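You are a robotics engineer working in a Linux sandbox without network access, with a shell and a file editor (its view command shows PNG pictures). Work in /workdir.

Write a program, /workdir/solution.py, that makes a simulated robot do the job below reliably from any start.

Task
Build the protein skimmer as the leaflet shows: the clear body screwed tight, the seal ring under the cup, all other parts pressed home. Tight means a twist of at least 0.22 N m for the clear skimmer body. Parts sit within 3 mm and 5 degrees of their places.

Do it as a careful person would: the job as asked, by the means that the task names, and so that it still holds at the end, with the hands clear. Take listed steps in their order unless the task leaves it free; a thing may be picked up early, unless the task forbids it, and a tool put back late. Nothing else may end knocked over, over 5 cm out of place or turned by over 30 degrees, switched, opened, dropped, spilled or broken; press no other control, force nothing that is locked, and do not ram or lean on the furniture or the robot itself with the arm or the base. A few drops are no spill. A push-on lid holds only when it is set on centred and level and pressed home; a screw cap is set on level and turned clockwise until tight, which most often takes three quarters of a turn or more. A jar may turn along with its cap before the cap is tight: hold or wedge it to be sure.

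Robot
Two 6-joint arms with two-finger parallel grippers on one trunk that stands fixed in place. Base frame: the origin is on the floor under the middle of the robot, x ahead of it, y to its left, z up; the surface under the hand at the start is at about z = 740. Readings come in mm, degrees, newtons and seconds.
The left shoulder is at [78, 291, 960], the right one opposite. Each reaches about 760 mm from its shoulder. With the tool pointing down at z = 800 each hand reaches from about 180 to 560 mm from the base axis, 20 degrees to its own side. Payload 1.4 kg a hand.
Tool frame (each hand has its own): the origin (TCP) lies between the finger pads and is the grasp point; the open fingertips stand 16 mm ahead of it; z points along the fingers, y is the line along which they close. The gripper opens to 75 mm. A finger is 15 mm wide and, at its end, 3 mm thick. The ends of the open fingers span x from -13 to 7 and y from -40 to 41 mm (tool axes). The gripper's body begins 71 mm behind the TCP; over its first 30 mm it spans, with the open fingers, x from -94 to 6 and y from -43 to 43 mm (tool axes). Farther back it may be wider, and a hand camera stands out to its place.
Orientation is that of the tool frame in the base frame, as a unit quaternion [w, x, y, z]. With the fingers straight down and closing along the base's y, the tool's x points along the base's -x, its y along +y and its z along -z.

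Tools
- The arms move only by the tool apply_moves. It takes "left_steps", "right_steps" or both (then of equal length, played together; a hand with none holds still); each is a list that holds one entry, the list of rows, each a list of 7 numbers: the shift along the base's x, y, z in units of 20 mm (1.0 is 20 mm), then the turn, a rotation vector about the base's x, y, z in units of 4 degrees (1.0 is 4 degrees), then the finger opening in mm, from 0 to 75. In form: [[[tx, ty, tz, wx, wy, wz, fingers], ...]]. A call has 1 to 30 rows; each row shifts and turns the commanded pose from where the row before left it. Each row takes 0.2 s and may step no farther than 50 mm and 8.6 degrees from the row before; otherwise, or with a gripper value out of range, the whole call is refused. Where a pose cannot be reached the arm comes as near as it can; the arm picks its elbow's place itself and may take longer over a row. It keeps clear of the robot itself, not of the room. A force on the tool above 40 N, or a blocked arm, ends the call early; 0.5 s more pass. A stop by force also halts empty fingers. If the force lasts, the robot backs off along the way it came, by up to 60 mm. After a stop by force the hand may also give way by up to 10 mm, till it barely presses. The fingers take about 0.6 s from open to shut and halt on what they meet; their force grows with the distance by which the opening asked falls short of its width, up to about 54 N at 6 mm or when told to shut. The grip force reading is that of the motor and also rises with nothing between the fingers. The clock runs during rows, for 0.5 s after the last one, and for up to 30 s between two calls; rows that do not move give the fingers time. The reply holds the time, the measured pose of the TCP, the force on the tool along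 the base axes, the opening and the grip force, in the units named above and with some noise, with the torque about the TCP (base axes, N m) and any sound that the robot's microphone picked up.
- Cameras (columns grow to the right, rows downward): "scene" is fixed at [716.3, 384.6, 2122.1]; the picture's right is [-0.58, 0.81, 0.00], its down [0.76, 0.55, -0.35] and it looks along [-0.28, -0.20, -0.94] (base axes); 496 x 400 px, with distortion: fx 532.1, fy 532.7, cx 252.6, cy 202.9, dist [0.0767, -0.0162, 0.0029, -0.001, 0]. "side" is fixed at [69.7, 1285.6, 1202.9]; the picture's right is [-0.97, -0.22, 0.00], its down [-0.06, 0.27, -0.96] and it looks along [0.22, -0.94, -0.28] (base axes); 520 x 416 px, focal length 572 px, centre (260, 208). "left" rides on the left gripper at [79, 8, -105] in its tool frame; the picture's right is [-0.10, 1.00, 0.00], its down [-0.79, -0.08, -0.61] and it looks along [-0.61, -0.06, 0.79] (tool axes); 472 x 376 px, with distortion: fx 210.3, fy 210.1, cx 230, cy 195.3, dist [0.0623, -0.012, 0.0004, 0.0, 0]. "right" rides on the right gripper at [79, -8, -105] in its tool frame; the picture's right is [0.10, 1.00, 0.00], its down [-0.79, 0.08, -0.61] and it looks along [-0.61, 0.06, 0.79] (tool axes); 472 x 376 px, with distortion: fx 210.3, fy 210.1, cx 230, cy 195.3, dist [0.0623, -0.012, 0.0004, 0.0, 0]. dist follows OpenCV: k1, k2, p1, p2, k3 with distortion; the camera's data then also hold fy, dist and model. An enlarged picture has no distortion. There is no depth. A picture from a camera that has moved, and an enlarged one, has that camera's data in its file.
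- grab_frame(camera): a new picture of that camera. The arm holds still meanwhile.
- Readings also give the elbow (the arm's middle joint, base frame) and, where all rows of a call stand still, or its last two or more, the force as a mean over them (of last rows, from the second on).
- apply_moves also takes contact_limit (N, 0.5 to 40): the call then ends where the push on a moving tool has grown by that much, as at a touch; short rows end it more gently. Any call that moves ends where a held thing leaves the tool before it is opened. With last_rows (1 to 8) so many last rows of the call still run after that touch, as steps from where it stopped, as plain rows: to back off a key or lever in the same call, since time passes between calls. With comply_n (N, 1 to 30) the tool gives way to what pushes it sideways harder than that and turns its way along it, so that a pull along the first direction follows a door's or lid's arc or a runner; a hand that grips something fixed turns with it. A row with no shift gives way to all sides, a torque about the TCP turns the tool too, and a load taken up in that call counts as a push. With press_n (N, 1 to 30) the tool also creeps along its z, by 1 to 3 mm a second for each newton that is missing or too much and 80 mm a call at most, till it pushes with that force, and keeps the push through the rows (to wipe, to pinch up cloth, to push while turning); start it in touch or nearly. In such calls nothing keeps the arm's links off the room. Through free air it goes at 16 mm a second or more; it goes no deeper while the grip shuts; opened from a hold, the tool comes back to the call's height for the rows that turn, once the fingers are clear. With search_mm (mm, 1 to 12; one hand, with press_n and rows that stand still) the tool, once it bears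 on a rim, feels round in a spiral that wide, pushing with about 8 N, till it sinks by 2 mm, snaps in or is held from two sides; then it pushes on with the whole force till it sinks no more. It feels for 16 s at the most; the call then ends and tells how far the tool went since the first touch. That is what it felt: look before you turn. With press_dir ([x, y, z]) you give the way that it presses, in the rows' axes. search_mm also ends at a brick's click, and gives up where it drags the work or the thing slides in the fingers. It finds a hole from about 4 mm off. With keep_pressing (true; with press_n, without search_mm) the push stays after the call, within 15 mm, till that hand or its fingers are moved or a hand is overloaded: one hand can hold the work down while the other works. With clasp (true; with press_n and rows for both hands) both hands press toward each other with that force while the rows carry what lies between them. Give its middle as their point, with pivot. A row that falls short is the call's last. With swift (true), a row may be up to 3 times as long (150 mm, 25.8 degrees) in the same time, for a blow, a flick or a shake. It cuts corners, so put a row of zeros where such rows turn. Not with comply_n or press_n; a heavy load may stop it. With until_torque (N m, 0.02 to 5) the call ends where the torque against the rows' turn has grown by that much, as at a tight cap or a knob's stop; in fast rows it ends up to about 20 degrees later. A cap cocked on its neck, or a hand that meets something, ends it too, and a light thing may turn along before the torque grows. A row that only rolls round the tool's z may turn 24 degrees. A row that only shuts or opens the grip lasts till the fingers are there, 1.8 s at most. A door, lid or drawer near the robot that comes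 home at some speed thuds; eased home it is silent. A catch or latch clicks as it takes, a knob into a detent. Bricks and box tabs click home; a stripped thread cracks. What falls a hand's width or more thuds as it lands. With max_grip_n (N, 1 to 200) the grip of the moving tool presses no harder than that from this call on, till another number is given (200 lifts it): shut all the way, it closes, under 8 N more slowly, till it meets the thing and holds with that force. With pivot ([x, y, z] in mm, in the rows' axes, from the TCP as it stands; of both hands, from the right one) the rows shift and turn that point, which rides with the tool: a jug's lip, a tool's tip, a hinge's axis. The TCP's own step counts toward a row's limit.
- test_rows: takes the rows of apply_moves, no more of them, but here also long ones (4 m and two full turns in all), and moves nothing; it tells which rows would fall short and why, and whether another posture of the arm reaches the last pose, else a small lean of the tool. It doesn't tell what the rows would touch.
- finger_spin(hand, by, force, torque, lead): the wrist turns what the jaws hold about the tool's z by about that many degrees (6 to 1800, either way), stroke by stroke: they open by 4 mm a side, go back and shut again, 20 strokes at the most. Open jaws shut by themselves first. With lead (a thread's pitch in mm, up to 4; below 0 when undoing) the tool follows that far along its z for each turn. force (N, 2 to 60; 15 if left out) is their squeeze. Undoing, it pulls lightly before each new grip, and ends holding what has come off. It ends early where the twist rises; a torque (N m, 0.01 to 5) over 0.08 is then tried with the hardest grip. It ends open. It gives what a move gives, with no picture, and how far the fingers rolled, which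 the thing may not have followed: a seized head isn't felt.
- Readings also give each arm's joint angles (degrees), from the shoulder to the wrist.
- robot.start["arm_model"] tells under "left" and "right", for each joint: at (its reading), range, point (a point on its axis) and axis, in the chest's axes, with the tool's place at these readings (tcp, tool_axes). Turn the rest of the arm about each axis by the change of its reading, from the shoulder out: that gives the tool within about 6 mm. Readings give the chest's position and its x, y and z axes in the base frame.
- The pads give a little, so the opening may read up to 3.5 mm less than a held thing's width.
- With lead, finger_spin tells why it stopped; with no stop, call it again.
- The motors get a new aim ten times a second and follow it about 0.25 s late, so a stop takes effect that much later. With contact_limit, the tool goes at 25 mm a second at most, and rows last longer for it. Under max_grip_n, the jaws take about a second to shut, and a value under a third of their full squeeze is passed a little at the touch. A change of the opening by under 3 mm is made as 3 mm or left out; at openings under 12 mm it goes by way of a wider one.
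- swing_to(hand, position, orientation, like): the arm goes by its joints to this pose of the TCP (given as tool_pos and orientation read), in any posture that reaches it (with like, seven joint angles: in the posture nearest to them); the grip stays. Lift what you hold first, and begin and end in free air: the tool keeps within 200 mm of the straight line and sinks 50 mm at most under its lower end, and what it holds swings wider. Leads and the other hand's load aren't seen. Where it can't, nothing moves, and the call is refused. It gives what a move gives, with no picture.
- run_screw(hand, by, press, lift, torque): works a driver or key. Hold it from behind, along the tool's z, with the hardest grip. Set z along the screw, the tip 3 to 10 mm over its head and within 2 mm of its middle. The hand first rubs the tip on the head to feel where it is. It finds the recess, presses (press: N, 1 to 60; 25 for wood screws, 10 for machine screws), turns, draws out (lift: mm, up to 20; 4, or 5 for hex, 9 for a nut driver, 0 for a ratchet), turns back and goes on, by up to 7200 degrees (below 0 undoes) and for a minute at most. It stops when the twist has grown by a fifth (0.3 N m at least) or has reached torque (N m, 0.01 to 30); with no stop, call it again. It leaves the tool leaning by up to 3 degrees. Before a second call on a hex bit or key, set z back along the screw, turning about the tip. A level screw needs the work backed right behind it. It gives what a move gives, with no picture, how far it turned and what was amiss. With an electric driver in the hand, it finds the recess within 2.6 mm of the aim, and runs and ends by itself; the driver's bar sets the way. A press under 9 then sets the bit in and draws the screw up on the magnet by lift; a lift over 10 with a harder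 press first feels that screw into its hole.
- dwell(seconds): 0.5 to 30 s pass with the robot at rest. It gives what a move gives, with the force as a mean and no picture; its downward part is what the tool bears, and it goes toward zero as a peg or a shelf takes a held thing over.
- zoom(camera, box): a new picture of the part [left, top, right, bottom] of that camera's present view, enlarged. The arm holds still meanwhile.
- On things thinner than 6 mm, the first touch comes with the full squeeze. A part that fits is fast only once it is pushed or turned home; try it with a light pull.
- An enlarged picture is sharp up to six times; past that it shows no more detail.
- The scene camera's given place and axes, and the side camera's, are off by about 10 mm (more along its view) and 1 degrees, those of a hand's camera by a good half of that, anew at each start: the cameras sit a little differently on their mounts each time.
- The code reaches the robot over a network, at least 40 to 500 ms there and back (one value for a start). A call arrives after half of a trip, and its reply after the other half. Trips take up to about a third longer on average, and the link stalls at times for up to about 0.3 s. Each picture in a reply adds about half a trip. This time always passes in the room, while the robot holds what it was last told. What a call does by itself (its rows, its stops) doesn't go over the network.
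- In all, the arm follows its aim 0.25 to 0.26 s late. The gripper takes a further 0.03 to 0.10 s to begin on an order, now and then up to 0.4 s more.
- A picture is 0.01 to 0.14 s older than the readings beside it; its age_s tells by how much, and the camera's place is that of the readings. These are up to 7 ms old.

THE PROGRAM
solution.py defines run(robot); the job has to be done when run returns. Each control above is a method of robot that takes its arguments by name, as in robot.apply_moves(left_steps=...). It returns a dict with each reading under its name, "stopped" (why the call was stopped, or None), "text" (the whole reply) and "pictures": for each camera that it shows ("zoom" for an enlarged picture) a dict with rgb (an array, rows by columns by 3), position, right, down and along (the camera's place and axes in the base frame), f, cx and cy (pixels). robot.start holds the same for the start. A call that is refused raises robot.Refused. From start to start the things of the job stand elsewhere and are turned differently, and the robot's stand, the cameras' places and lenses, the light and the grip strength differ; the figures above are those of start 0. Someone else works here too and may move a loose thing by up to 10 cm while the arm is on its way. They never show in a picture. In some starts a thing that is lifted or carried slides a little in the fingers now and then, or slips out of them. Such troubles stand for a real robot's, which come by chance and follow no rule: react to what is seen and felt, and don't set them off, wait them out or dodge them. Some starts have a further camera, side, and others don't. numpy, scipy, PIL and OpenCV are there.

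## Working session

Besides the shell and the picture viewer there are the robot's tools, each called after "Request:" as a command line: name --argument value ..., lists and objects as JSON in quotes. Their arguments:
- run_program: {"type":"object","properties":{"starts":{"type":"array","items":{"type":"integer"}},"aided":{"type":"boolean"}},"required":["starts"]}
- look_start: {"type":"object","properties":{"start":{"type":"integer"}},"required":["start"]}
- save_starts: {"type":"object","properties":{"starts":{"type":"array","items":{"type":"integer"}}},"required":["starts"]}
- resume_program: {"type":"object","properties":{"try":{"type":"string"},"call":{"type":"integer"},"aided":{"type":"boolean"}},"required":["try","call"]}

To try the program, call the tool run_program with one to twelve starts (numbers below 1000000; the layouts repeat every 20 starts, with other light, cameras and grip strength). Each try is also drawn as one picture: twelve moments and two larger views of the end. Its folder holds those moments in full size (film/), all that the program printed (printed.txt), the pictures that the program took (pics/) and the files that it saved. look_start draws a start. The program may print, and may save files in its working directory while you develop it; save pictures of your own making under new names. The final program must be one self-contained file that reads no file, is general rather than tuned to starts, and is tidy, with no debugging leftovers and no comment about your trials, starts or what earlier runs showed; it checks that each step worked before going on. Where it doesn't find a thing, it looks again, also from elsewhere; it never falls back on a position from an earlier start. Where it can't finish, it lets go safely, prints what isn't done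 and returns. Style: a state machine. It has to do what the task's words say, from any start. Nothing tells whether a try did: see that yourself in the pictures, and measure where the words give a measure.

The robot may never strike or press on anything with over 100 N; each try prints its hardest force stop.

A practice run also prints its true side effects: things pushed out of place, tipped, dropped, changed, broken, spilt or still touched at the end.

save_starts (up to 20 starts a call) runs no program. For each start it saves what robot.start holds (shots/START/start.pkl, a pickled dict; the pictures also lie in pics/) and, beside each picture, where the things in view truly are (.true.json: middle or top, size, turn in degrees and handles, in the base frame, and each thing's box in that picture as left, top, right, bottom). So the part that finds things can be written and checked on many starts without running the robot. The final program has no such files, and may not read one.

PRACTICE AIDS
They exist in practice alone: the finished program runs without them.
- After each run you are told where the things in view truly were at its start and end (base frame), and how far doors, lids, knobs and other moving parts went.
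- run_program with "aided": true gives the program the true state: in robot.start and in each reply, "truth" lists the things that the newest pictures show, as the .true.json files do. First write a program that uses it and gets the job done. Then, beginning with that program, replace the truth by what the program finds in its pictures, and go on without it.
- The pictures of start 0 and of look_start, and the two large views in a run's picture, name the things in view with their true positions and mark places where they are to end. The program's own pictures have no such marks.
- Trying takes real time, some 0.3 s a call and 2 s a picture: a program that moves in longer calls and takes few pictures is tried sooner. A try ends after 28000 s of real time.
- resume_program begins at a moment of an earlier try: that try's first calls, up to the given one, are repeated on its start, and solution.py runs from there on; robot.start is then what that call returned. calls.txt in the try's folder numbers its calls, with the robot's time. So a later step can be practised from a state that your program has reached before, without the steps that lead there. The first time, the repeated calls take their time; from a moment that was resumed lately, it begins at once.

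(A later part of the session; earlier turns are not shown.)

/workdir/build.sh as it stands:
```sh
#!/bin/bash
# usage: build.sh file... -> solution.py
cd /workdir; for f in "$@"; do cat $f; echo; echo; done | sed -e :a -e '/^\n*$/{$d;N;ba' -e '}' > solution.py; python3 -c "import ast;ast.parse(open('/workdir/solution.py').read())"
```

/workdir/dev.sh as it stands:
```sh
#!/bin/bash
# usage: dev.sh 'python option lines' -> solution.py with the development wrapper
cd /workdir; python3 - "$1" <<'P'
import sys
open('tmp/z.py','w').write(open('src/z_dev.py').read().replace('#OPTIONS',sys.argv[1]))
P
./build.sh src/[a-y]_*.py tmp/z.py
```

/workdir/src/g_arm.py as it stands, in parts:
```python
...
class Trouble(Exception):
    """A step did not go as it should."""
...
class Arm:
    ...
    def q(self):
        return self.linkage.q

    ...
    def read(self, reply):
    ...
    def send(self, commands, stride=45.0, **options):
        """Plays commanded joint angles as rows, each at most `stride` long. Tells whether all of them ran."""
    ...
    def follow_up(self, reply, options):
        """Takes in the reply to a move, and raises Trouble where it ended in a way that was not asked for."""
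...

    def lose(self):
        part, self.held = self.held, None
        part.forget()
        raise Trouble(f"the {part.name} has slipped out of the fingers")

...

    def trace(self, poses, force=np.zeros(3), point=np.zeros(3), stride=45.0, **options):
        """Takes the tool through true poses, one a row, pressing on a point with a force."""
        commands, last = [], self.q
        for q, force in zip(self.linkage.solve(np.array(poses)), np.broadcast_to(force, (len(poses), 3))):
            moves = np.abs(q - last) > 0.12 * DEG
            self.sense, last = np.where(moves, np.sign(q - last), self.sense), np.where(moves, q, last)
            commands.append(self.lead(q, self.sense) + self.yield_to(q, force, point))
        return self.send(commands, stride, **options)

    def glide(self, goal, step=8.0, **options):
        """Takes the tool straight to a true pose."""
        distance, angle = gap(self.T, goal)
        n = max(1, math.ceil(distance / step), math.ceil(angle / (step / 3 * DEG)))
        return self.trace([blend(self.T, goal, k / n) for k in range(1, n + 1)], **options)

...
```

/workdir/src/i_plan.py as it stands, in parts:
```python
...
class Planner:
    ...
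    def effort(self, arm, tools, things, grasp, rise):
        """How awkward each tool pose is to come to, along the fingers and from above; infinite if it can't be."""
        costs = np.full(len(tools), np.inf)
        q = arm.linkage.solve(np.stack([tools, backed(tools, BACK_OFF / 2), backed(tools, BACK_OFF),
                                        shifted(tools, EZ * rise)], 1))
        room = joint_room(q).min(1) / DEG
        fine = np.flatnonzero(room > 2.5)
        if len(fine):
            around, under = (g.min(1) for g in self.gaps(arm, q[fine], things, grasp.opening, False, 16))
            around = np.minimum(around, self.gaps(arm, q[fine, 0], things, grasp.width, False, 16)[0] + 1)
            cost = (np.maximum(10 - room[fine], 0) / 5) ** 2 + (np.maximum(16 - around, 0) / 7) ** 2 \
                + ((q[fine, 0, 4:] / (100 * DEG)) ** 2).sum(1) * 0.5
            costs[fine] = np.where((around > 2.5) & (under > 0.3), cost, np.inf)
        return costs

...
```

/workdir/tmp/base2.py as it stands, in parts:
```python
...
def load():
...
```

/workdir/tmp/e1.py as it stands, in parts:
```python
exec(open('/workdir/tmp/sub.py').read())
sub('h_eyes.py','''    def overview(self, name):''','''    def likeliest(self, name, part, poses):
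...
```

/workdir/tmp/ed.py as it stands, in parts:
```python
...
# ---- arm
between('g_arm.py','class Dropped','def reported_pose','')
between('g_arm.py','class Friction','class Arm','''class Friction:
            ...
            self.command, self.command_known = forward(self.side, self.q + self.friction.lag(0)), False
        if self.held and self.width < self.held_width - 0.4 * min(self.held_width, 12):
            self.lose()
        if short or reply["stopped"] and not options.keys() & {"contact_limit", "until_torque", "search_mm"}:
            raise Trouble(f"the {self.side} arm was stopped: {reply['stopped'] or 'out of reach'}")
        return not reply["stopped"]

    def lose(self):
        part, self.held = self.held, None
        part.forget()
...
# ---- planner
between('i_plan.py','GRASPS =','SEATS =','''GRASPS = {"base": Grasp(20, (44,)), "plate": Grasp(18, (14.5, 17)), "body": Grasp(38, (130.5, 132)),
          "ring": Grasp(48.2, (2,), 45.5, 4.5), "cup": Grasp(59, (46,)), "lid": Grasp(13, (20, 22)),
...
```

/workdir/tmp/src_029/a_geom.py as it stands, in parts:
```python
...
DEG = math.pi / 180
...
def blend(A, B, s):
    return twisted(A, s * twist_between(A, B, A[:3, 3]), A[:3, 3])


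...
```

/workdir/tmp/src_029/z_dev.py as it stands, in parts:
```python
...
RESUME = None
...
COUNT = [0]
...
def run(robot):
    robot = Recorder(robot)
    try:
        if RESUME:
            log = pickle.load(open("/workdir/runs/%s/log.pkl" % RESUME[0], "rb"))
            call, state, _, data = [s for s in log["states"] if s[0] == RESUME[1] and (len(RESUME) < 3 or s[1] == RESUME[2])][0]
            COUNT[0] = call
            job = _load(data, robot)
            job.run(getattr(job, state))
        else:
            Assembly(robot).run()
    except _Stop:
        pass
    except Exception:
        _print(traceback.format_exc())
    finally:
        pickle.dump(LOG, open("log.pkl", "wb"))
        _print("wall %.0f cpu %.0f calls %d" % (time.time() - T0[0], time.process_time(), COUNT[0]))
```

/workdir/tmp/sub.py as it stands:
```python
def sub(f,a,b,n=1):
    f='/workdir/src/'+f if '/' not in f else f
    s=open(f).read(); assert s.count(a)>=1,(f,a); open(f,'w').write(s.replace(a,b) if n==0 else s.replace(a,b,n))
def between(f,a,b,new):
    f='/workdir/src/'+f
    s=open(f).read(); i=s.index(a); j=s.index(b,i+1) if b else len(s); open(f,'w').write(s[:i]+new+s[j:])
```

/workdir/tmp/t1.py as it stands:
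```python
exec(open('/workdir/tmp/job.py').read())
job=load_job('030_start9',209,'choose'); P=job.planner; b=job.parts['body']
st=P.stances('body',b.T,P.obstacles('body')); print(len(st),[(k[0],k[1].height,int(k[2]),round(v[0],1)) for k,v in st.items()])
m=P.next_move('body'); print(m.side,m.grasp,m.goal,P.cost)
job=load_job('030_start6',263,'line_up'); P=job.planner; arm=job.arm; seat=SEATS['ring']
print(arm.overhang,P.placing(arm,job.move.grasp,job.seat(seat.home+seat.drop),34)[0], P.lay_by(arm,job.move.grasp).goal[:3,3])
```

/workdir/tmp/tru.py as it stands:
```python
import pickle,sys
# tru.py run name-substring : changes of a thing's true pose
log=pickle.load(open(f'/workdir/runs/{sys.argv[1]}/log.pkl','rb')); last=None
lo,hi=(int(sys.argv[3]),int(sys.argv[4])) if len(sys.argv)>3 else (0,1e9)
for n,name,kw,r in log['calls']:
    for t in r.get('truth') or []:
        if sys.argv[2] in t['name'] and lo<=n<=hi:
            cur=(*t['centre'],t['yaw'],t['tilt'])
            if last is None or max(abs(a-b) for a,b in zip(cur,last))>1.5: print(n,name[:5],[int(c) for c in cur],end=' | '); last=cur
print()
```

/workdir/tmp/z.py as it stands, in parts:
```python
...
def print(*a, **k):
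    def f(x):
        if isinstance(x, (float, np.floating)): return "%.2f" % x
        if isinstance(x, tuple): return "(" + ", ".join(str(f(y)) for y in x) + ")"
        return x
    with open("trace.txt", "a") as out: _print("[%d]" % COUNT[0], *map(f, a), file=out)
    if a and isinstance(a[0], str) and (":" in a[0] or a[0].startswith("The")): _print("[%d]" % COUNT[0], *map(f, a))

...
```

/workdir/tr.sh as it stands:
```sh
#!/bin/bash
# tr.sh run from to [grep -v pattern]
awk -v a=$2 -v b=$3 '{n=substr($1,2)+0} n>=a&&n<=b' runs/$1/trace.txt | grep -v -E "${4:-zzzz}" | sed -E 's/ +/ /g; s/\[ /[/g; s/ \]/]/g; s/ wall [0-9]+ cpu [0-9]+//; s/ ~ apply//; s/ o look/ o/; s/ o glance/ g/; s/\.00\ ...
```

```bash
cd /workdir && export OMP_NUM_THREADS=1 && cat > tmp/e.py <<'E'
exec(open('/workdir/tmp/sub.py').read())
sub('i_plan.py','''                + ((q[fine, 0, 4:] / (100 * DEG)) ** 2).sum(1) * 0.5
            costs[fine] = np.where((around > 2.5) & (under > 0.3), cost, np.inf)''','''                + ((q[fine, 0, 4:] / (100 * DEG)) ** 2).sum(1) * 0.5 + 5 * np.maximum(0.3 - under, 0)
            costs[fine] = np.where((around > 2.5) & (under > -3), cost, np.inf)''')
sub('g_arm.py','def trace(self, poses, force=np.zeros(3), point=np.zeros(3), stride=45.0, **options):','def trace(self, poses, force=np.zeros(3), point=np.zeros(3)):')
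sub('g_arm.py','return self.send(commands, stride, **options)','self.send(commands)')
sub('g_arm.py','def glide(self, goal, step=8.0, **options):','def glide(self, goal, step):')
sub('g_arm.py','return self.trace([blend(self.T, goal, k / n) for k in range(1, n + 1)], **options)','self.trace([blend(self.T, goal, k / n) for k in range(1, n + 1)])')
E
python3 tmp/e.py; python3 tmp/t1.py; sed -n 98,135p src/g_arm.py
```

```text
1 [('right', 78, 130, 31.5)]
right Grasp(height=78, width=55, shallow=0.0, dip=0.0, out=0.0, x=0.0, makeshift=True) [[ -0.08  -0.87   0.49 326.73]
 [ -0.15   0.5    0.85 117.38]
 [ -0.99   0.    -0.17 783.86]
 [  0.     0.     0.     1.  ]] 49.075442836587726
6.871195086330298 1.5256636641811143 [ 360. -425.  740.]
        return Thing([Balls(*self.balls(self.q if q is None else q))], np.eye(4))

    def send(self, commands, stride=45.0, **options):
        """Plays commanded joint angles as rows, each at most `stride` long. Tells whether all of them ran."""
        poses, last = [], joints(self.side, self.command)
        for q in np.clip(commands, JOINT_LOW + 0.4 * DEG, JOINT_HIGH - 0.4 * DEG):
            for n in itertools.count(1):
                steps = forward(self.side, np.linspace(last, q, n + 1))
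                distance, angle = gap(steps[:-1], steps[1:])
                if distance.max() < stride and angle.max() < min(8.0, 2 + stride / 5) * DEG:
                    break
            poses += list(steps[1:])
            last = q
        for first in range(0, len(poses), 30):
            rows = []
            for T in poses[first:first + 30]:
                twist = twist_between(self.command, T, self.command[:3, 3])
                rows.append([*(twist[:3] / 20).tolist(), *(twist[3:] / (4 * DEG)).tolist(), self.opening])
                self.command = T
            if not self.follow_up(self.robot.apply_moves(**{self.side + "_steps": [rows]}, **options), options):
                return False
        return True

    def follow_up(self, reply, options):
        """Takes in the reply to a move, and raises Trouble where it ended in a way that was not asked for."""
        self.read(reply)
        self.heard += reply.get("heard", "")
        short = "out of reach" in reply["text"]
        if reply["stopped"] or short or "press_n" in options:
            self.command, self.command_known = forward(self.side, self.lead(self.q, 0)), False
        stopped = reply["stopped"] or ""
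        slipped = "left the tool" in stopped
        if self.held and (slipped or self.width < self.held_width - 0.4 * min(self.held_width, 12)):
            self.lose()
        if short or stopped and not slipped and "search_mm" not in options:
            raise Trouble(f"the {self.side} arm was stopped: {stopped or 'out of reach'}")
        return not stopped
```

```bash
cd /workdir && export OMP_NUM_THREADS=1 && cat > tmp/e.py <<'E'
exec(open('/workdir/tmp/sub.py').read())
between('g_arm.py','        stopped = reply["stopped"] or ""','    def lose','''        if self.held and self.width < self.held_width - 0.4 * min(self.held_width, 12):
            self.lose()
        stopped = reply["stopped"] or ""
        harmless = "search_mm" in options or "left the tool" in stopped and not self.held
        if short or stopped and not harmless:
            raise Trouble(f"the {self.side} arm was stopped: {stopped or 'out of reach'}")

''')
sub('g_arm.py','''            if not self.follow_up(self.robot.apply_moves(**{self.side + "_steps": [rows]}, **options), options):
                return False
        return True
''','''            self.follow_up(self.robot.apply_moves(**{self.side + "_steps": [rows]}, **options), options)
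''')
sub('g_arm.py',' long. Tells whether all of them ran."""',' long."""')
between('z_dev.py','        if RESUME:','            COUNT[0] = call','''        if RESUME:
            def off(r):
                log = pickle.load(open("/workdir/runs/%s/log.pkl" % r[0], "rb"))
                last = [c[3] for c in log["calls"] if c[0] <= r[1] and "time_s" in c[3]][-1]
                return abs(last["time_s"] - robot.start.get("time_s", 0))
            chosen = min(RESUME, key=off) if isinstance(RESUME, list) else RESUME
            log = pickle.load(open("/workdir/runs/%s/log.pkl" % chosen[0], "rb"))
            call, state, _, data = [s for s in log["states"] if s[0] == chosen[1] and (len(chosen) < 3 or s[1] == chosen[2])][0]
''')
E
python3 tmp/e.py; ./dev.sh 'RESUME=[("030_start9",209,"choose"),("030_start6",263,"line_up")]
STOP_AT=lambda job,state,part: state=="reach" and part=="cup"'
```

```text
(no output)
```

Request:
resume_program --try "030_start9" --call 209 --aided true

```text
start 9: the program ran to its end; ended at 915 s after 323 calls; force stops 0; side effects: none; picture: runs/031_start9/film.png
truly, at the start (base frame, mm): skimmer base middle [349.0, -31.0, 773.0], turned -24.0 degrees; black seal ring middle [346.0, -223.0, 761.0], turned -67.0 degrees; red bubble plate middle [403.0, 416.0, 750.0], turned 123.0 degrees; clear skimmer body middle [530.0, 255.0, 773.0], turned 51.0 degrees; collection cup middle [393.0, -452.0, 771.0], turned 1.0 degrees; red cup lid middle [523.0, -191.0, 753.0], turned 82.0 degrees; grey drain pipe middle [312.0, 308.0, 797.0], turned -102.0 degrees; red level knob middle [196.0, 15.0, 754.0], turned -162.0 degrees; blue air tube middle [378.0, -298.0, 800.0], turned -67.0 degrees; white air muffler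 middle [236.0, -390.0, 753.0], turned -15.0 degrees; skimmer parts holder middle [358.0, -250.0, 754.0], turned -67.0 degrees; leaflet middle [693.0, -136.0, 873.0], turned -95.0 degrees
truly, at the end (base frame, mm): skimmer base middle [285.0, -37.0, 773.0], turned 60.0 degrees; black seal ring middle [285.0, -37.0, 893.0], turned 19.0 degrees; red bubble plate middle [285.0, -37.0, 798.0], turned 60.0 degrees; clear skimmer body middle [285.0, -37.0, 842.0], turned -19.0 degrees; collection cup middle [393.0, -452.0, 771.0], turned 1.0 degrees; red cup lid middle [523.0, -191.0, 753.0], turned 82.0 degrees; grey drain pipe middle [312.0, 308.0, 797.0], turned -102.0 degrees; red level knob middle [196.0, 15.0, 754.0], turned -162.0 degrees; blue air tube middle [378.0, -298.0, 800.0], turned -68.0 degrees; white air muffler middle [236.0, -390.0, 753.0], turned -15.0 degrees; skimmer parts holder middle [359.0, -250.0, 754.0], turned -68.0 degrees
[228] grasp: the fingers have missed the body
[278] set_down: the body has slipped out of the fingers
[311] reach: the body is not where it was
wall 770 cpu 59 calls 532
```

Request:
resume_program --try "030_start6" --call 263 --aided true

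```text
start 6: the program ran to its end; ended at 489 s after 24 calls; force stops 0; side effects: none; picture: runs/032_start6/film.png
truly, at the start (base frame, mm): skimmer base middle [345.0, 33.0, 773.0], turned 20.0 degrees; black seal ring middle [536.0, -41.0, 761.0], turned -106.0 degrees; red bubble plate middle [493.0, 236.0, 750.0], turned -112.0 degrees; clear skimmer body middle [328.0, 257.0, 773.0], turned -17.0 degrees; collection cup middle [483.0, -254.0, 771.0], turned 136.0 degrees; red cup lid middle [275.0, -295.0, 753.0], turned 154.0 degrees; grey drain pipe middle [498.0, 501.0, 797.0], turned -115.0 degrees; red level knob middle [285.0, 170.0, 754.0], turned 5.0 degrees; blue air tube middle [514.0, -119.0, 800.0], turned -106.0 degrees; white air muffler middle [280.0, -136.0, 753.0], turned -93.0 degrees; skimmer parts holder middle [528.0, -69.0, 754.0], turned -106.0 degrees; leaflet middle [721.0, 171.0, 873.0], turned -94.0 degrees
truly, at the end (base frame, mm): skimmer base middle [345.0, 33.0, 773.0], turned 20.0 degrees; black seal ring middle [345.0, 33.0, 893.0], turned -41.0 degrees; red bubble plate middle [345.0, 33.0, 798.0], turned -153.0 degrees; clear skimmer body middle [345.0, 33.0, 842.0], turned -122.0 degrees; collection cup middle [483.0, -254.0, 771.0], turned 136.0 degrees; red cup lid middle [275.0, -295.0, 753.0], turned 154.0 degrees; grey drain pipe middle [498.0, 501.0, 797.0], turned -115.0 degrees; red level knob middle [285.0, 170.0, 754.0], turned 5.0 degrees; blue air tube middle [512.0, -120.0, 800.0], turned -105.0 degrees; white air muffler middle [280.0, -136.0, 753.0], turned -93.0 degrees; skimmer parts holder middle [525.0, -70.0, 754.0], turned -105.0 degrees; leaflet middle [721.0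, 171.0, 873.0], turned -94.0 degrees
wall 379 cpu 4 calls 287
```

```bash
cd /workdir && ./tr.sh 031_start9 209 345 'o (scene|left|right)|g right|g left' | grep -E "==|truth|: |w [0-9.]+ [3-5][0-9]" | cut -c1-150 | head -90; python3 tmp/tru.py 031_start9 body 209 400 | cut -c1-1500
```

```text
[209] == choose body right [214.04 9.84 99.76]
[209] == reach body right [214.04 9.84 99.76]
[215] == close_in body right [214 9.87 99.78]
[227] truth [225, -281, 773] 100 -68 [709, 836] base [285, -37, 773] 60 0
[227] == grasp body right [212.44 9.91 99.81]
[228] r 2 [197 -278.5 780] F [-0.2 -1.2 2.5] M [0.01 0.01 0] w 37.70 54.30 
[228] grasp: the fingers have missed the body
[228] truth [226, -260, 772] 100 -66 [713, 830] base [285, -37, 773] 60 0
[228] == recover body right [212.44 9.91 99.81]
[230] truth [226, -260, 773] 100 -66 [714, 831] base [285, -37, 773] 60 0
[230] == survey body right [212.44 9.91 99.81]
[253] truth [226, -260, 773] 100 -66 [714, 831] base [285, -37, 773] 60 0
[253] == explore body right [194.25 9.91 99.75]
[253] truth [226, -260, 773] 100 -66 [714, 831] base [285, -37, 773] 60 0
[253] == choose body right [194.25 9.91 99.75]
[253] == reach body right [194.25 9.91 99.75]
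[262] == close_in body right [194.67 9.9 99.75]
[274] truth [226, -260, 773] 100 -66 [714, 831] base [285, -37, 773] 60 0
[274] == grasp body right [193.89 9.94 99.79]
[275] r 2 [206.6 -258.6 778] F [-1.3 -1.9 4.7] M [0 -0.09 -0.04] w 53.90 54.10 
[276] r 8 [212.4 -256.2 807.1] F [0.9 -0.2 -4.3] M [-0.03 -0.13 0.01] w 52.80 48 
[277] truth [227, -251, 800] 105 -70 [737, 863] base [285, -37, 773] 60 0
[277] == set_down body right [187.8 42.67 101.95]
[278] set_down: the body has slipped out of the fingers
[278] truth [425, -94, 773] 100 90 [707, 838] base [285, -37, 773] 60 0
[278] == recover body right [146.1 101.76 116.09]
[279] ~ swing r 0 [435.2 -104.3 841.4] F [0.2 -0.1 1.8] M [-0.06 0.03 0] w 0 40.30 
[281] truth [423, -79, 773] 100 91 [715, 830] base [285, -37, 773] 60 0
[281] == survey body right [146.1 101.76 116.09]
[303] truth [423, -79, 773] 100 91 [715, 830] base [285, -37, 773] 60 0
[303] == explore body right [86.04 9.97 99.65]
[303] truth [423, -79, 773] 100 91 [715, 830] base [285, -37, 773] 60 0
[303] == choose body right [86.04 9.97 99.65]
[303] == reach body right [86.04 9.97 99.65]
[311] reach: the body is not where it was
[311] truth [433, -104, 771] 100 96 [713, 830] base [285, -37, 773] 60 0
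[311] == recover body right [85.88 10 99.68]
[313] truth [433, -104, 771] 100 96 [713, 830] base [285, -37, 773] 60 0
[313] == survey body right [85.88 10 99.68]
[336] truth [433, -104, 771] 100 96 [713, 830] base [285, -37, 773] 60 0
[336] == explore body right [143.54 10.02 99.65]
[336] truth [433, -104, 771] 100 96 [713, 830] base [285, -37, 773] 60 0
[336] == choose body right [143.54 10.02 99.65]
[336] == reach body left [143.54 10.02 99.65]
[342] == close_in body left [143.73 9.99 99.62]
[344] truth [433, -104, 771] 100 96 [713, 830] base [285, -37, 773] 60 0
[344] == grasp body left [143.8 9.98 99.61]
[345] l 2 [487 -66.8 772.6] F [-3.9 3 1.2] M [-0.02 -0.01 -0.04] w 37.10 53.80 
210 apply [225, -281, 773, -68, 100] | 228 apply [226, -260, 772, -66, 100] | 275 apply [221, -254, 772, -68, 100] | 276 apply [227, -251, 800, -70, 105] | 278 apply [425, -94, 773, 90, 100] | 279 swing [423, -79, 773, 91, 100] | 309 apply [433, -104, 771, 96, 100] | 345 apply [434, -106, 772, 98, 99] | 346 apply [430, -106, 807, 94, 100] | 348 apply [382, 444, 875, 118, 21] | 349 apply [335, 472, 845, 140, 6] | 352 apply [333, 473, 820, 141, 2] | 353 apply [330, 474, 815, 140, 1] | 354 apply [329, 473, 808, 140, 1] | 372 apply [326, 470, 845, 140, 1] | 374 apply [286, -37, 886, 154, 0] | 381 apply [290, -38, 882, 154, 2] | 382 apply [286, -35, 879, 155, 2] | 385 apply [283, -36, 876, 155, 0] | 386 apply [285, -38, 881, 155, 1] | 390 apply [285, -37, 858, 155, 1] | 391 apply [285, -36, 855, 155, 0] | 396 apply [284, -37, 857, 155, 0] | 399 apply [285, -37, 846, 155, 0] | 
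```

```bash
cd /workdir && ./dev.sh '' && cat > tmp/sum.py <<'E'
"""compact verdict of runs: sum.py 033"""
import sys,glob,os,re
for d in sorted(glob.glob('/workdir/runs/%s_start*'%sys.argv[1]),key=lambda s:int(s.split('start')[-1])):
    t=open(d+'/trace.txt').read()
    n=lambda s:len(re.findall('== '+s,t))
    print(os.path.basename(d),{s:n(s) for s in ('set_down','put_by','feel','tamp','regrip','recover')})
E
```

```text
(no output)
```

Request:
run_program --starts '[11,13,15,16,17,18,1,3,5,12,19,14]' --aided true

```text
start 11: the program ran to its end; ended at 1101 s after 689 calls; force stops 0; side effects: none; picture: runs/033_start11/film.png
truly, at the start (base frame, mm): skimmer base middle [455.0, 78.0, 773.0], turned -30.0 degrees; black seal ring middle [485.0, -93.0, 761.0], turned -83.0 degrees; red bubble plate middle [435.0, 440.0, 750.0], turned -144.0 degrees; clear skimmer body middle [413.0, 273.0, 773.0], turned -147.0 degrees; collection cup middle [364.0, -126.0, 771.0], turned -42.0 degrees; red cup lid middle [660.0, -309.0, 753.0], turned 70.0 degrees; grey drain pipe middle [523.0, 380.0, 797.0], turned -59.0 degrees; red level knob middle [607.0, 42.0, 754.0], turned 3.0 degrees; blue air tube middle [495.0, -174.0, 800.0], turned -83.0 degrees; white air muffler middle [505.0, -320.0, 753.0], turned -110.0 degrees; skimmer parts holder middle [489.0, -123.0, 754.0], turned -83.0 degrees
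truly, at the end (base frame, mm): skimmer base middle [328.0, 44.0, 773.0], turned 89.0 degrees; black seal ring middle [327.0, 44.0, 893.0], turned -39.0 degrees; red bubble plate middle [328.0, 44.0, 798.0], turned 155.0 degrees; clear skimmer body middle [328.0, 44.0, 842.0], turned 77.0 degrees; collection cup middle [328.0, 44.0, 926.0], turned -41.0 degrees; red cup lid middle [328.0, 44.0, 964.0], turned 121.0 degrees; grey drain pipe middle [328.0, 112.0, 826.0], turned -135.0 degrees; red level knob middle [328.0, 112.0, 881.0], turned -36.0 degrees; blue air tube middle [327.0, -22.0, 840.0], turned -99.0 degrees; white air muffler middle [327.0, -22.0, 897.0], turned 106.0 degrees
[125] close_in: the body is not where it was
[689] The skimmer is built.
wall 1251 cpu 86 calls 689

start 13: the program ran to its end; ended at 823 s after 588 calls; force stops 0; side effects: none; picture: runs/033_start13/film.png
truly, at the start (base frame, mm): skimmer base middle [509.0, 38.0, 773.0], turned -2.0 degrees; black seal ring middle [428.0, -263.0, 761.0], turned -117.0 degrees; red bubble plate middle [616.0, 345.0, 750.0], turned 143.0 degrees; clear skimmer body middle [436.0, 186.0, 773.0], turned -79.0 degrees; collection cup middle [583.0, -396.0, 771.0], turned -105.0 degrees; red cup lid middle [492.0, -462.0, 753.0], turned -177.0 degrees; grey drain pipe middle [372.0, 357.0, 797.0], turned -79.0 degrees; red level knob middle [554.0, 147.0, 754.0], turned -78.0 degrees; blue air tube middle [391.0, -336.0, 800.0], turned -117.0 degrees; white air muffler middle [532.0, -203.0, 753.0], turned -154.0 degrees; skimmer parts holder middle [414.0, -290.0, 754.0], turned -117.0 degrees
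truly, at the end (base frame, mm): skimmer base middle [320.0, 61.0, 773.0], turned 91.0 degrees; black seal ring middle [320.0, 62.0, 893.0], turned -11.0 degrees; red bubble plate middle [320.0, 61.0, 798.0], turned 102.0 degrees; clear skimmer body middle [320.0, 61.0, 842.0], turned -104.0 degrees; collection cup middle [320.0, 61.0, 926.0], turned -37.0 degrees; red cup lid middle [320.0, 61.0, 963.0], turned -108.0 degrees; grey drain pipe middle [319.0, 129.0, 826.0], turned -49.0 degrees; red level knob middle [319.0, 129.0, 881.0], turned -147.0 degrees; blue air tube middle [321.0, -4.0, 840.0], turned -160.0 degrees; white air muffler middle [321.0, -4.0, 897.0], turned -54.0 degrees
[61] grasp: the base has slipped out of the fingers
[588] The skimmer is built.
wall 1020 cpu 73 calls 588

start 15: the program ran to its end; ended at 909 s after 665 calls; force stops 0; side effects: none; picture: runs/033_start15/film.png
truly, at the start (base frame, mm): skimmer base middle [399.0, -93.0, 773.0], turned -10.0 degrees; black seal ring middle [612.0, -228.0, 761.0], turned -93.0 degrees; red bubble plate middle [401.0, 124.0, 750.0], turned -67.0 degrees; clear skimmer body middle [547.0, 51.0, 773.0], turned -154.0 degrees; collection cup middle [506.0, -299.0, 771.0], turned -114.0 degrees; red cup lid middle [372.0, -397.0, 753.0], turned -113.0 degrees; grey drain pipe middle [367.0, 348.0, 797.0], turned -54.0 degrees; red level knob middle [316.0, 68.0, 754.0], turned 9.0 degrees; blue air tube middle [609.0, -310.0, 800.0], turned -93.0 degrees; white air muffler middle [484.0, -538.0, 753.0], turned 32.0 degrees; skimmer parts holder middle [611.0, -258.0, 754.0], turned -93.0 degrees
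truly, at the end (base frame, mm): skimmer base middle [330.0, -78.0, 773.0], turned 91.0 degrees; black seal ring middle [330.0, -78.0, 893.0], turned -71.0 degrees; red bubble plate middle [330.0, -78.0, 798.0], turned -152.0 degrees; clear skimmer body middle [330.0, -78.0, 842.0], turned 69.0 degrees; collection cup middle [330.0, -78.0, 926.0], turned -80.0 degrees; red cup lid middle [330.0, -78.0, 964.0], turned -44.0 degrees; grey drain pipe middle [329.0, -10.0, 826.0], turned -14.0 degrees; red level knob middle [329.0, -10.0, 881.0], turned 64.0 degrees; blue air tube middle [331.0, -144.0, 840.0], turned -8.0 degrees; white air muffler middle [331.0, -144.0, 897.0], turned 93.0 degrees
[148] reach: the body is not where it was
[665] The skimmer is built.
wall 1100 cpu 78 calls 665

start 16: the program ran to its end; ended at 895 s after 620 calls; force stops 0; side effects: none; picture: runs/033_start16/film.png
truly, at the start (base frame, mm): skimmer base middle [288.0, 113.0, 773.0], turned -130.0 degrees; black seal ring middle [286.0, -313.0, 761.0], turned -63.0 degrees; red bubble plate middle [256.0, 325.0, 750.0], turned 78.0 degrees; clear skimmer body middle [457.0, -71.0, 773.0], turned -156.0 degrees; collection cup middle [340.0, -624.0, 771.0], turned -34.0 degrees; red cup lid middle [427.0, -221.0, 753.0], turned -53.0 degrees; grey drain pipe middle [431.0, 245.0, 797.0], turned -104.0 degrees; red level knob middle [474.0, 330.0, 754.0], turned 133.0 degrees; blue air tube middle [324.0, -386.0, 800.0], turned -63.0 degrees; white air muffler middle [258.0, -69.0, 753.0], turned -57.0 degrees; skimmer parts holder middle [300.0, -340.0, 754.0], turned -63.0 degrees; leaflet middle [696.0, -196.0, 873.0], turned -97.0 degrees
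truly, at the end (base frame, mm): skimmer base middle [300.0, 44.0, 773.0], turned 0.0 degrees; black seal ring middle [300.0, 45.0, 893.0], turned -141.0 degrees; red bubble plate middle [300.0, 44.0, 798.0], turned -30.0 degrees; clear skimmer body middle [300.0, 44.0, 842.0], turned 44.0 degrees; collection cup middle [300.0, 44.0, 926.0], turned 67.0 degrees; red cup lid middle [300.0, 44.0, 964.0], turned 1.0 degrees; grey drain pipe middle [368.0, 44.0, 826.0], turned -26.0 degrees; red level knob middle [368.0, 44.0, 881.0], turned 81.0 degrees; blue air tube middle [234.0, 45.0, 840.0], turned 100.0 degrees; white air muffler middle [234.0, 45.0, 897.0], turned -45.0 degrees; skimmer parts holder middle [300.0, -341.0, 754.0], turned -65.0 degrees; purple rock middle [319.0, 796.0, 765.0], turned -5.0 degrees
[367] reach: the lid is not where it was
[620] The skimmer is built.
wall 1080 cpu 62 calls 620

start 17: the program ran to its end; ended at 987 s after 632 calls; force stops 0; side effects: none; picture: runs/033_start17/film.png
truly, at the start (base frame, mm): skimmer base middle [418.0, 65.0, 773.0], turned 103.0 degrees; black seal ring middle [576.0, -203.0, 761.0], turned -119.0 degrees; red bubble plate middle [467.0, 236.0, 750.0], turned 84.0 degrees; clear skimmer body middle [301.0, 326.0, 773.0], turned -163.0 degrees; collection cup middle [383.0, -429.0, 771.0], turned -46.0 degrees; red cup lid middle [280.0, -150.0, 753.0], turned 148.0 degrees; grey drain pipe middle [467.0, 390.0, 797.0], turned -65.0 degrees; red level knob middle [259.0, 91.0, 754.0], turned 97.0 degrees; blue air tube middle [537.0, -275.0, 800.0], turned -119.0 degrees; white air muffler middle [374.0, -338.0, 753.0], turned -29.0 degrees; skimmer parts holder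 middle [562.0, -229.0, 754.0], turned -119.0 degrees
truly, at the end (base frame, mm): skimmer base middle [344.0, -37.0, 773.0], turned 136.0 degrees; black seal ring middle [344.0, -38.0, 893.0], turned -56.0 degrees; red bubble plate middle [344.0, -37.0, 798.0], turned 49.0 degrees; clear skimmer body middle [344.0, -37.0, 842.0], turned -107.0 degrees; collection cup middle [344.0, -37.0, 926.0], turned 12.0 degrees; red cup lid middle [344.0, -37.0, 964.0], turned 166.0 degrees; grey drain pipe middle [295.0, 10.0, 826.0], turned 56.0 degrees; red level knob middle [295.0, 10.0, 881.0], turned 154.0 degrees; blue air tube middle [391.0, -84.0, 840.0], turned -29.0 degrees; white air muffler middle [391.0, -84.0, 897.0], turned 113.0 degrees
[632] The skimmer is built.
wall 1135 cpu 74 calls 632

start 18: the program ran to its end; ended at 987 s after 651 calls; force stops 0; side effects: none; picture: runs/033_start18/film.png
truly, at the start (base frame, mm): skimmer base middle [508.0, 0.0, 773.0], turned 106.0 degrees; black seal ring middle [564.0, -210.0, 761.0], turned -111.0 degrees; red bubble plate middle [360.0, 47.0, 750.0], turned 64.0 degrees; clear skimmer body middle [430.0, 285.0, 773.0], turned 142.0 degrees; collection cup middle [476.0, -379.0, 771.0], turned 21.0 degrees; red cup lid middle [370.0, -65.0, 753.0], turned -63.0 degrees; grey drain pipe middle [522.0, 216.0, 797.0], turned -91.0 degrees; red level knob middle [642.0, 338.0, 754.0], turned -123.0 degrees; blue air tube middle [534.0, -286.0, 800.0], turned -111.0 degrees; white air muffler middle [398.0, -224.0, 753.0], turned -2.0 degrees; skimmer parts holder middle [553.0, -238.0, 754.0], turned -111.0 degrees
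truly, at the end (base frame, mm): skimmer base middle [409.0, 143.0, 773.0], turned 0.0 degrees; black seal ring middle [409.0, 143.0, 893.0], turned -56.0 degrees; red bubble plate middle [409.0, 143.0, 798.0], turned 80.0 degrees; clear skimmer body middle [409.0, 143.0, 842.0], turned 34.0 degrees; collection cup middle [409.0, 143.0, 926.0], turned 111.0 degrees; red cup lid middle [409.0, 143.0, 964.0], turned -26.0 degrees; grey drain pipe middle [477.0, 143.0, 826.0], turned 24.0 degrees; red level knob middle [477.0, 143.0, 881.0], turned 72.0 degrees; blue air tube middle [343.0, 143.0, 840.0], turned 159.0 degrees; white air muffler middle [343.0, 143.0, 897.0], turned 122.0 degrees
[318] set_down: the holder is not where it was
[651] The skimmer is built.
wall 1146 cpu 71 calls 651

start 1: the program ran to its end; ended at 774 s after 551 calls; force stops 0; side effects: none; picture: runs/033_start1/film.png
truly, at the start (base frame, mm): skimmer base middle [383.0, -9.0, 773.0], turned -7.0 degrees; black seal ring middle [417.0, -209.0, 761.0], turned -72.0 degrees; red bubble plate middle [576.0, 88.0, 750.0], turned -79.0 degrees; clear skimmer body middle [412.0, 182.0, 773.0], turned -146.0 degrees; collection cup middle [380.0, -505.0, 771.0], turned 154.0 degrees; red cup lid middle [327.0, -407.0, 753.0], turned 31.0 degrees; grey drain pipe middle [575.0, 273.0, 797.0], turned -126.0 degrees; red level knob middle [567.0, -20.0, 754.0], turned 66.0 degrees; blue air tube middle [443.0, -287.0, 800.0], turned -72.0 degrees; white air muffler middle [304.0, -115.0, 753.0], turned 115.0 degrees; skimmer parts holder middle [427.0, -237.0, 754.0], turned -72.0 degrees
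truly, at the end (base frame, mm): skimmer base middle [383.0, -9.0, 773.0], turned -7.0 degrees; black seal ring middle [383.0, -9.0, 893.0], turned -45.0 degrees; red bubble plate middle [383.0, -9.0, 798.0], turned -106.0 degrees; clear skimmer body middle [383.0, -9.0, 842.0], turned -101.0 degrees; collection cup middle [383.0, -9.0, 926.0], turned -134.0 degrees; red cup lid middle [383.0, -9.0, 964.0], turned 114.0 degrees; grey drain pipe middle [451.0, -18.0, 826.0], turned 61.0 degrees; red level knob middle [451.0, -18.0, 881.0], turned 88.0 degrees; blue air tube middle [318.0, -1.0, 840.0], turned 62.0 degrees; white air muffler middle [318.0, -1.0, 897.0], turned -153.0 degrees
[551] The skimmer is built.
wall 996 cpu 75 calls 551

start 3: the program ran to its end; ended at 1018 s after 636 calls; force stops 0; side effects: none; picture: runs/033_start3/film.png
truly, at the start (base frame, mm): skimmer base middle [469.0, 130.0, 773.0], turned 9.0 degrees; black seal ring middle [522.0, -171.0, 761.0], turned -92.0 degrees; red bubble plate middle [341.0, -28.0, 750.0], turned 76.0 degrees; clear skimmer body middle [649.0, 331.0, 773.0], turned 117.0 degrees; collection cup middle [463.0, -349.0, 771.0], turned 64.0 degrees; red cup lid middle [526.0, -67.0, 753.0], turned 72.0 degrees; grey drain pipe middle [364.0, 395.0, 797.0], turned -121.0 degrees; red level knob middle [443.0, -45.0, 754.0], turned 122.0 degrees; blue air tube middle [520.0, -253.0, 800.0], turned -92.0 degrees; white air muffler middle [568.0, -374.0, 753.0], turned 130.0 degrees; skimmer parts holder middle [522.0, -201.0, 754.0], turned -92.0 degrees
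truly, at the end (base frame, mm): skimmer base middle [364.0, 86.0, 773.0], turned 0.0 degrees; black seal ring middle [364.0, 87.0, 893.0], turned -36.0 degrees; red bubble plate middle [364.0, 86.0, 798.0], turned 85.0 degrees; clear skimmer body middle [364.0, 86.0, 842.0], turned -64.0 degrees; collection cup middle [364.0, 86.0, 926.0], turned 118.0 degrees; red cup lid middle [364.0, 86.0, 964.0], turned 90.0 degrees; grey drain pipe middle [432.0, 86.0, 826.0], turned -80.0 degrees; red level knob middle [432.0, 86.0, 881.0], turned 108.0 degrees; blue air tube middle [298.0, 86.0, 840.0], turned -36.0 degrees; white air muffler middle [298.0, 86.0, 897.0], turned 147.0 degrees
[52] reach: the base is not where it was
[636] The skimmer is built.
wall 1180 cpu 80 calls 636

start 5: the program ran to its end; ended at 795 s after 587 calls; force stops 0; side effects: none; picture: runs/033_start5/film.png
truly, at the start (base frame, mm): skimmer base middle [441.0, 159.0, 773.0], turned -76.0 degrees; black seal ring middle [436.0, -134.0, 761.0], turned -90.0 degrees; red bubble plate middle [252.0, -52.0, 750.0], turned 145.0 degrees; clear skimmer body middle [272.0, 323.0, 773.0], turned 64.0 degrees; collection cup middle [320.0, -423.0, 771.0], turned 156.0 degrees; red cup lid middle [356.0, -4.0, 753.0], turned -119.0 degrees; grey drain pipe middle [391.0, 314.0, 797.0], turned -62.0 degrees; red level knob middle [278.0, 24.0, 754.0], turned 34.0 degrees; blue air tube middle [436.0, -216.0, 800.0], turned -90.0 degrees; white air muffler middle [339.0, -155.0, 753.0], turned -106.0 degrees; skimmer parts holder middle [436.0, -164.0, 754.0], turned -90.0 degrees
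truly, at the end (base frame, mm): skimmer base middle [296.0, 121.0, 773.0], turned 0.0 degrees; black seal ring middle [296.0, 121.0, 893.0], turned 92.0 degrees; red bubble plate middle [296.0, 121.0, 798.0], turned 165.0 degrees; clear skimmer body middle [296.0, 121.0, 842.0], turned -55.0 degrees; collection cup middle [296.0, 121.0, 926.0], turned -99.0 degrees; red cup lid middle [296.0, 121.0, 964.0], turned -129.0 degrees; grey drain pipe middle [364.0, 122.0, 826.0], turned -154.0 degrees; red level knob middle [364.0, 122.0, 881.0], turned 48.0 degrees; blue air tube middle [230.0, 121.0, 840.0], turned 45.0 degrees; white air muffler middle [230.0, 121.0, 897.0], turned 176.0 degrees
[380] close_in: the pipe is not where it was
[587] The skimmer is built.
wall 992 cpu 62 calls 587

start 12: the program ran to its end; ended at 941 s after 676 calls; force stops 0; side effects: none; picture: runs/033_start12/film.png
truly, at the start (base frame, mm): skimmer base middle [568.0, 85.0, 773.0], turned 119.0 degrees; black seal ring middle [404.0, -51.0, 761.0], turned -92.0 degrees; red bubble plate middle [355.0, 128.0, 750.0], turned -14.0 degrees; clear skimmer body middle [541.0, 351.0, 773.0], turned 72.0 degrees; collection cup middle [523.0, -355.0, 771.0], turned 70.0 degrees; red cup lid middle [465.0, -215.0, 753.0], turned 98.0 degrees; grey drain pipe middle [628.0, 423.0, 797.0], turned -68.0 degrees; red level knob middle [399.0, 218.0, 754.0], turned 53.0 degrees; blue air tube middle [401.0, -133.0, 800.0], turned -92.0 degrees; white air muffler middle [628.0, -197.0, 753.0], turned 80.0 degrees; skimmer parts holder middle [403.0, -81.0, 754.0], turned -92.0 degrees
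truly, at the end (base frame, mm): skimmer base middle [437.0, 108.0, 773.0], turned 61.0 degrees; black seal ring middle [436.0, 108.0, 893.0], turned -108.0 degrees; red bubble plate middle [437.0, 108.0, 798.0], turned -9.0 degrees; clear skimmer body middle [437.0, 108.0, 842.0], turned 151.0 degrees; collection cup middle [437.0, 108.0, 926.0], turned 148.0 degrees; red cup lid middle [437.0, 108.0, 964.0], turned -156.0 degrees; grey drain pipe middle [628.0, 423.0, 797.0], turned -68.0 degrees; red level knob middle [399.0, 218.0, 754.0], turned 53.0 degrees; blue air tube middle [401.0, -133.0, 800.0], turned -92.0 degrees; white air muffler middle [628.0, -197.0, 753.0], turned 80.0 degrees
[75] set_down: the base is not where it was
[417] reach: the cup is not where it was
[595] reach: the pipe is not where it was
[608] reach: the pipe is not where it was
[621] reach: the pipe is not where it was
[634] reach: the pipe is not where it was
[647] reach: the pipe is not where it was
[660] reach: the pipe is not where it was
[673] reach: the pipe is not where it was
[676] Not fitted: pipe, knob, tube, muffler
wall 1084 cpu 94 calls 676

start 19: the program ran to its end; ended at 998 s after 631 calls; force stops 0; side effects: none; picture: runs/033_start19/film.png
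truly, at the start (base frame, mm): skimmer base middle [525.0, 129.0, 773.0], turned 158.0 degrees; black seal ring middle [629.0, -82.0, 761.0], turned -115.0 degrees; red bubble plate middle [381.0, 397.0, 750.0], turned 115.0 degrees; clear skimmer body middle [669.0, 542.0, 773.0], turned 58.0 degrees; collection cup middle [425.0, -319.0, 771.0], turned -98.0 degrees; red cup lid middle [361.0, 186.0, 753.0], turned 16.0 degrees; grey drain pipe middle [484.0, 346.0, 797.0], turned -91.0 degrees; red level knob middle [708.0, 290.0, 754.0], turned -37.0 degrees; blue air tube middle [595.0, -156.0, 800.0], turned -115.0 degrees; white air muffler middle [379.0, -210.0, 753.0], turned -42.0 degrees
truly, at the end (base frame, mm): skimmer base middle [375.0, -35.0, 773.0], turned 89.0 degrees; black seal ring middle [375.0, -35.0, 893.0], turned -49.0 degrees; red bubble plate middle [375.0, -35.0, 798.0], turned 40.0 degrees; clear skimmer body middle [375.0, -35.0, 842.0], turned 73.0 degrees; collection cup middle [375.0, -35.0, 926.0], turned -62.0 degrees; red cup lid middle [375.0, -35.0, 964.0], turned -11.0 degrees; grey drain pipe middle [375.0, 33.0, 826.0], turned -122.0 degrees; red level knob middle [375.0, 33.0, 881.0], turned -83.0 degrees; blue air tube middle [374.0, -101.0, 840.0], turned -63.0 degrees; white air muffler middle [374.0, -101.0, 897.0], turned 131.0 degrees
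[134] set_down: the body has slipped out of the fingers
[631] The skimmer is built.
wall 1186 cpu 90 calls 631

start 14: the program ran to its end; ended at 777 s after 526 calls; force stops 0; side effects: none; picture: runs/033_start14/film.png
truly, at the start (base frame, mm): skimmer base middle [379.0, -73.0, 773.0], turned 118.0 degrees; black seal ring middle [490.0, -277.0, 761.0], turned -95.0 degrees; red bubble plate middle [442.0, 105.0, 750.0], turned 33.0 degrees; clear skimmer body middle [590.0, 346.0, 773.0], turned -113.0 degrees; collection cup middle [357.0, -410.0, 771.0], turned 176.0 degrees; red cup lid middle [589.0, -237.0, 753.0], turned -87.0 degrees; grey drain pipe middle [405.0, 335.0, 797.0], turned -87.0 degrees; red level knob middle [543.0, -30.0, 754.0], turned -100.0 degrees; blue air tube middle [482.0, -359.0, 800.0], turned -95.0 degrees; white air muffler middle [440.0, -473.0, 753.0], turned -160.0 degrees; skimmer parts holder middle [487.0, -307.0, 754.0], turned -95.0 degrees
truly, at the end (base frame, mm): skimmer base middle [379.0, -73.0, 773.0], turned 118.0 degrees; black seal ring middle [379.0, -73.0, 893.0], turned 41.0 degrees; red bubble plate middle [379.0, -73.0, 798.0], turned 19.0 degrees; clear skimmer body middle [379.0, -73.0, 842.0], turned -110.0 degrees; collection cup middle [379.0, -73.0, 926.0], turned -137.0 degrees; red cup lid middle [379.0, -73.0, 964.0], turned -56.0 degrees; grey drain pipe middle [347.0, -13.0, 826.0], turned -59.0 degrees; red level knob middle [347.0, -13.0, 881.0], turned 126.0 degrees; blue air tube middle [410.0, -131.0, 840.0], turned -117.0 degrees; white air muffler middle [410.0, -131.0, 897.0], turned -76.0 degrees
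[526] The skimmer is built.
wall 960 cpu 58 calls 526
```

```bash
cd /workdir && export OMP_NUM_THREADS=1 && python3 tmp/sum.py 033; ./tr.sh 033_start12 586 609 'truth' | cut -c1-200; for x in "11 body 125" "15 body 148" "16 lid 367" "18 holder 318" "3 base 52" "5 pipe 380" "12 base 75" "12 cup 417"; do set -- $x; echo "-- $x: $(python3 tmp/tru.py 033_start$1 $2 $(($3-12)) $(($3+2)) | cut -c1-300)"; ./tr.sh 033_start$1 $(($3-1)) $3 'truth|==|not where' | cut -c1-200; done
```

```text
033_start1 {'set_down': 1, 'put_by': 0, 'feel': 0, 'tamp': 0, 'regrip': 7, 'recover': 0}
033_start3 {'set_down': 4, 'put_by': 0, 'feel': 0, 'tamp': 0, 'regrip': 3, 'recover': 1}
033_start5 {'set_down': 3, 'put_by': 0, 'feel': 0, 'tamp': 0, 'regrip': 3, 'recover': 1}
033_start11 {'set_down': 3, 'put_by': 0, 'feel': 1, 'tamp': 3, 'regrip': 3, 'recover': 1}
033_start12 {'set_down': 5, 'put_by': 0, 'feel': 0, 'tamp': 2, 'regrip': 3, 'recover': 9}
033_start13 {'set_down': 2, 'put_by': 0, 'feel': 0, 'tamp': 0, 'regrip': 3, 'recover': 1}
033_start14 {'set_down': 1, 'put_by': 0, 'feel': 1, 'tamp': 0, 'regrip': 3, 'recover': 0}
033_start15 {'set_down': 4, 'put_by': 0, 'feel': 0, 'tamp': 0, 'regrip': 3, 'recover': 1}
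033_start16 {'set_down': 3, 'put_by': 0, 'feel': 0, 'tamp': 0, 'regrip': 3, 'recover': 1}
033_start17 {'set_down': 5, 'put_by': 0, 'feel': 0, 'tamp': 0, 'regrip': 4, 'recover': 0}
033_start18 {'set_down': 7, 'put_by': 1, 'feel': 0, 'tamp': 0, 'regrip': 3, 'recover': 1}
033_start19 {'set_down': 5, 'put_by': 0, 'feel': 2, 'tamp': 0, 'regrip': 3, 'recover': 1}
[586] l 8 [423.2 114.6 1023.7] F [-3.8 1 -3.1] M [0.01 -0.04 0.05] w 29.90 0.10  m [1.43 -0.27 0.21]
[587] o left base 1/1/58/2.1; cup 0.77/1/145/0.8; lid 0.99/1/251/1.6
[588] o right cup 0.77/2/216/0.6; lid 0.90/2/201/0.5
[589] o left cup 0.90/1/135/1.2; lid 0.99/1/331/0.8
[590] o right cup 0.79/2/129/1.4; lid 0.88/1/299/0.8
[590] == choose lid left [0.06 0.57 0.13]
[590] == reach pipe left [300.52 -28.9 0.12]
[591] r 19 [150.3 -517.1 1020.8] F [-0.2 3.5 -2.4] M [-0.06 -0.04 -0.03] w 75.10 0.10 
[592] l 23 [611.6 439.7 928.5] F [1.9 0.3 1.1] M [-0.05 0.03 0.02] w 37.10 0.10 
[593] g left pipe!missing 0.39/0/33/1.2; base 0.69/0/40/1.4; knob 0.86/1/26/1.1; 
[594] o scene pipe 0.87/0/122/2.6
[595] o left pipe!missing 0.41/1/116/1.3
[595] reach: the pipe is not where it was
[595] == recover pipe left [300.76 -28.92 0.1]
[596] l 2 [611.5 440.4 928.4] F [-2.9 -1.5 -0.1] M [0.04 -0.01 0] w 37.10 0.20 
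[597] l 4 [604.2 448.3 947.9] F [-4.2 -3.3 -1.2] M [0.01 -0.01 0.02] w 37.10 0 
[597] == survey pipe left [300.76 -28.92 0.1]
[598] l 20 [154.7 525.2 1021.3] F [1 3.1 2.6] M [-0.01 -0.08 0.07] w 37.10 0 
[599] o scene leaflet 0.97/1/371/3.7
[600] o scene base 0.85/0/344/0.3
[601] o scene holder 0.87/0/308/2.0
[602] o scene tube 0.99/0/31/0.2
[603] o scene muffler 0.93/0/115/0.1
[604] o scene knob 0.93/0/96/1.9
[605] o scene pipe 0.94/0/122/2.4
[605] == explore pipe left [300.87 -28.87 0.07]
[605] == choose pipe left [300.87 -28.87 0.07]
[605] == reach pipe left [300.87 -28.87 0.07]
[606] l 20 [607.7 439.5 927.1] F [-8.9 -4.8 -2.4] M [0.02 -0.03 -0.02] w 37.10 0.10 
[607] g left pipe!missing 0.42/0/32/1.2; base 0.68/0/38/1.3; knob 0.86/0/26/0.7; 
[608] o left pipe!missing 0.41/1/117/1.4
[608] reach: the pipe is not where it was
[608] == recover pipe left [300.92 -28.93 0.07]
[609] l 2 [607.8 439 927.2] F [-5.2 -2.1 -0.7] M [0.02 -0.03 0.01] w 37.10 0 
-- 11 body 125: 113 zoom [413, 273, 773, -147, 100] | 123 apply [409, 276, 771, 179, 100] | 
[124] l 8 [372.3 220.2 768.4] F [-0.6 -1.1 1.8] M [0.04 0.02 0.07] w 54.70 0 
[125] o left body!missing 0.41/1/182/1.2
-- 15 body 148: 136 grab_ [388, -272, 843, -98, 2] | 137 apply [386, -270, 817, -98, 1] | 138 apply [384, -271, 813, -98, 1] | 139 apply [386, -272, 808, -99, 0] | 147 apply [351, -255, 808, -99, 1] | 148 zoom [314, -236, 808, -99, 0] | 
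[147] r 1 [388.1 -272.5 921.6] F [3.5 0.3 1.6] M [0 0.06 -0.01] w 55.10 0.10 
[148] o right body!missing 0.01/0/212/0.2
-- 16 lid 367: 355 zoom [427, -221, 753, -53, 0] | 364 zoom [449, -231, 753, -53, 0] | 365 apply [479, -244, 753, -54, 0] | 
[366] r 8 [421.2 -224 793] F [-2.1 -0.8 1] M [-0.01 0.05 0.04] w 30 0.10 
[367] o right lid!missing 0/0/304/0.0
-- 18 holder 318: 306 apply [546, -237, 754, -108, 0] | 
[317] g right base 0.69/1/118/2.3; body 0.98/1/23/1.9; cup 0.97/0/107/0.1; holder!missing 0.22/1/33/1.9; lid 0.93/0/66/0.5; ring 0.66/1/21/0.5; 
[318] o scene holder!missing 0.08/0/318/1.1
-- 3 base 52: 40 grab_ [469, 130, 773, 9, 0] | 51 apply [440, 175, 773, 8, 0] | 
[51] l 1 [470.6 127.5 843.4] F [2.4 -1.5 1.1] M [-0.04 0.03 -0.02] w 37.10 0 
[52] o left base!missing 0.05/1/583/0.7
-- 5 pipe 380: 368 zoom [391, 314, 797, -62, 0] | 
[379] l 8 [391.5 314.3 842] F [0.8 0.2 0.5] M [-0.06 0.04 0.01] w 36.90 0.10 
[380] o left pipe!missing 0.40/1/221/0.7
-- 12 base 75: 63 zoom [564, 85, 794, 115, 13] | 64 apply [436, 105, 809, 58, 24] | 68 apply [438, 102, 789, 60, 10] | 69 apply [436, 106, 780, 61, 4] | 70 apply [436, 107, 778, 61, 3] | 73 apply [437, 108, 773, 61, 0] | 
[74] l 8 [463.7 171.7 833.1] F [-0.4 -0.8 -1.5] M [-0.03 0.03 0.04] w 44.90 0.10 
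[75] o left base!missing 0.13/1/480/2.5
-- 12 cup 417: 405 apply [523, -355, 771, 70, 0] | 405 apply [465, -215, 753, 98, 0] | 406 apply [523, -355, 771, 70, 0] | 406 apply [465, -215, 753, 98, 0] | 407 apply [523, -355, 771, 70, 0] | 407 apply [465, -215, 753, 98, 0] | 408 zoom [523, -355, 771, 70, 0] | 408 zoom [465, -215, 753, 98, 0] | 409 zoom [523,
[416] r 1 [516.5 -353.7 844.2] F [2.8 -0.8 0.8] M [0.08 0.09 0.07] w 75.10 0.10 
[417] o right cup!missing 0.10/1/320/1.1
```

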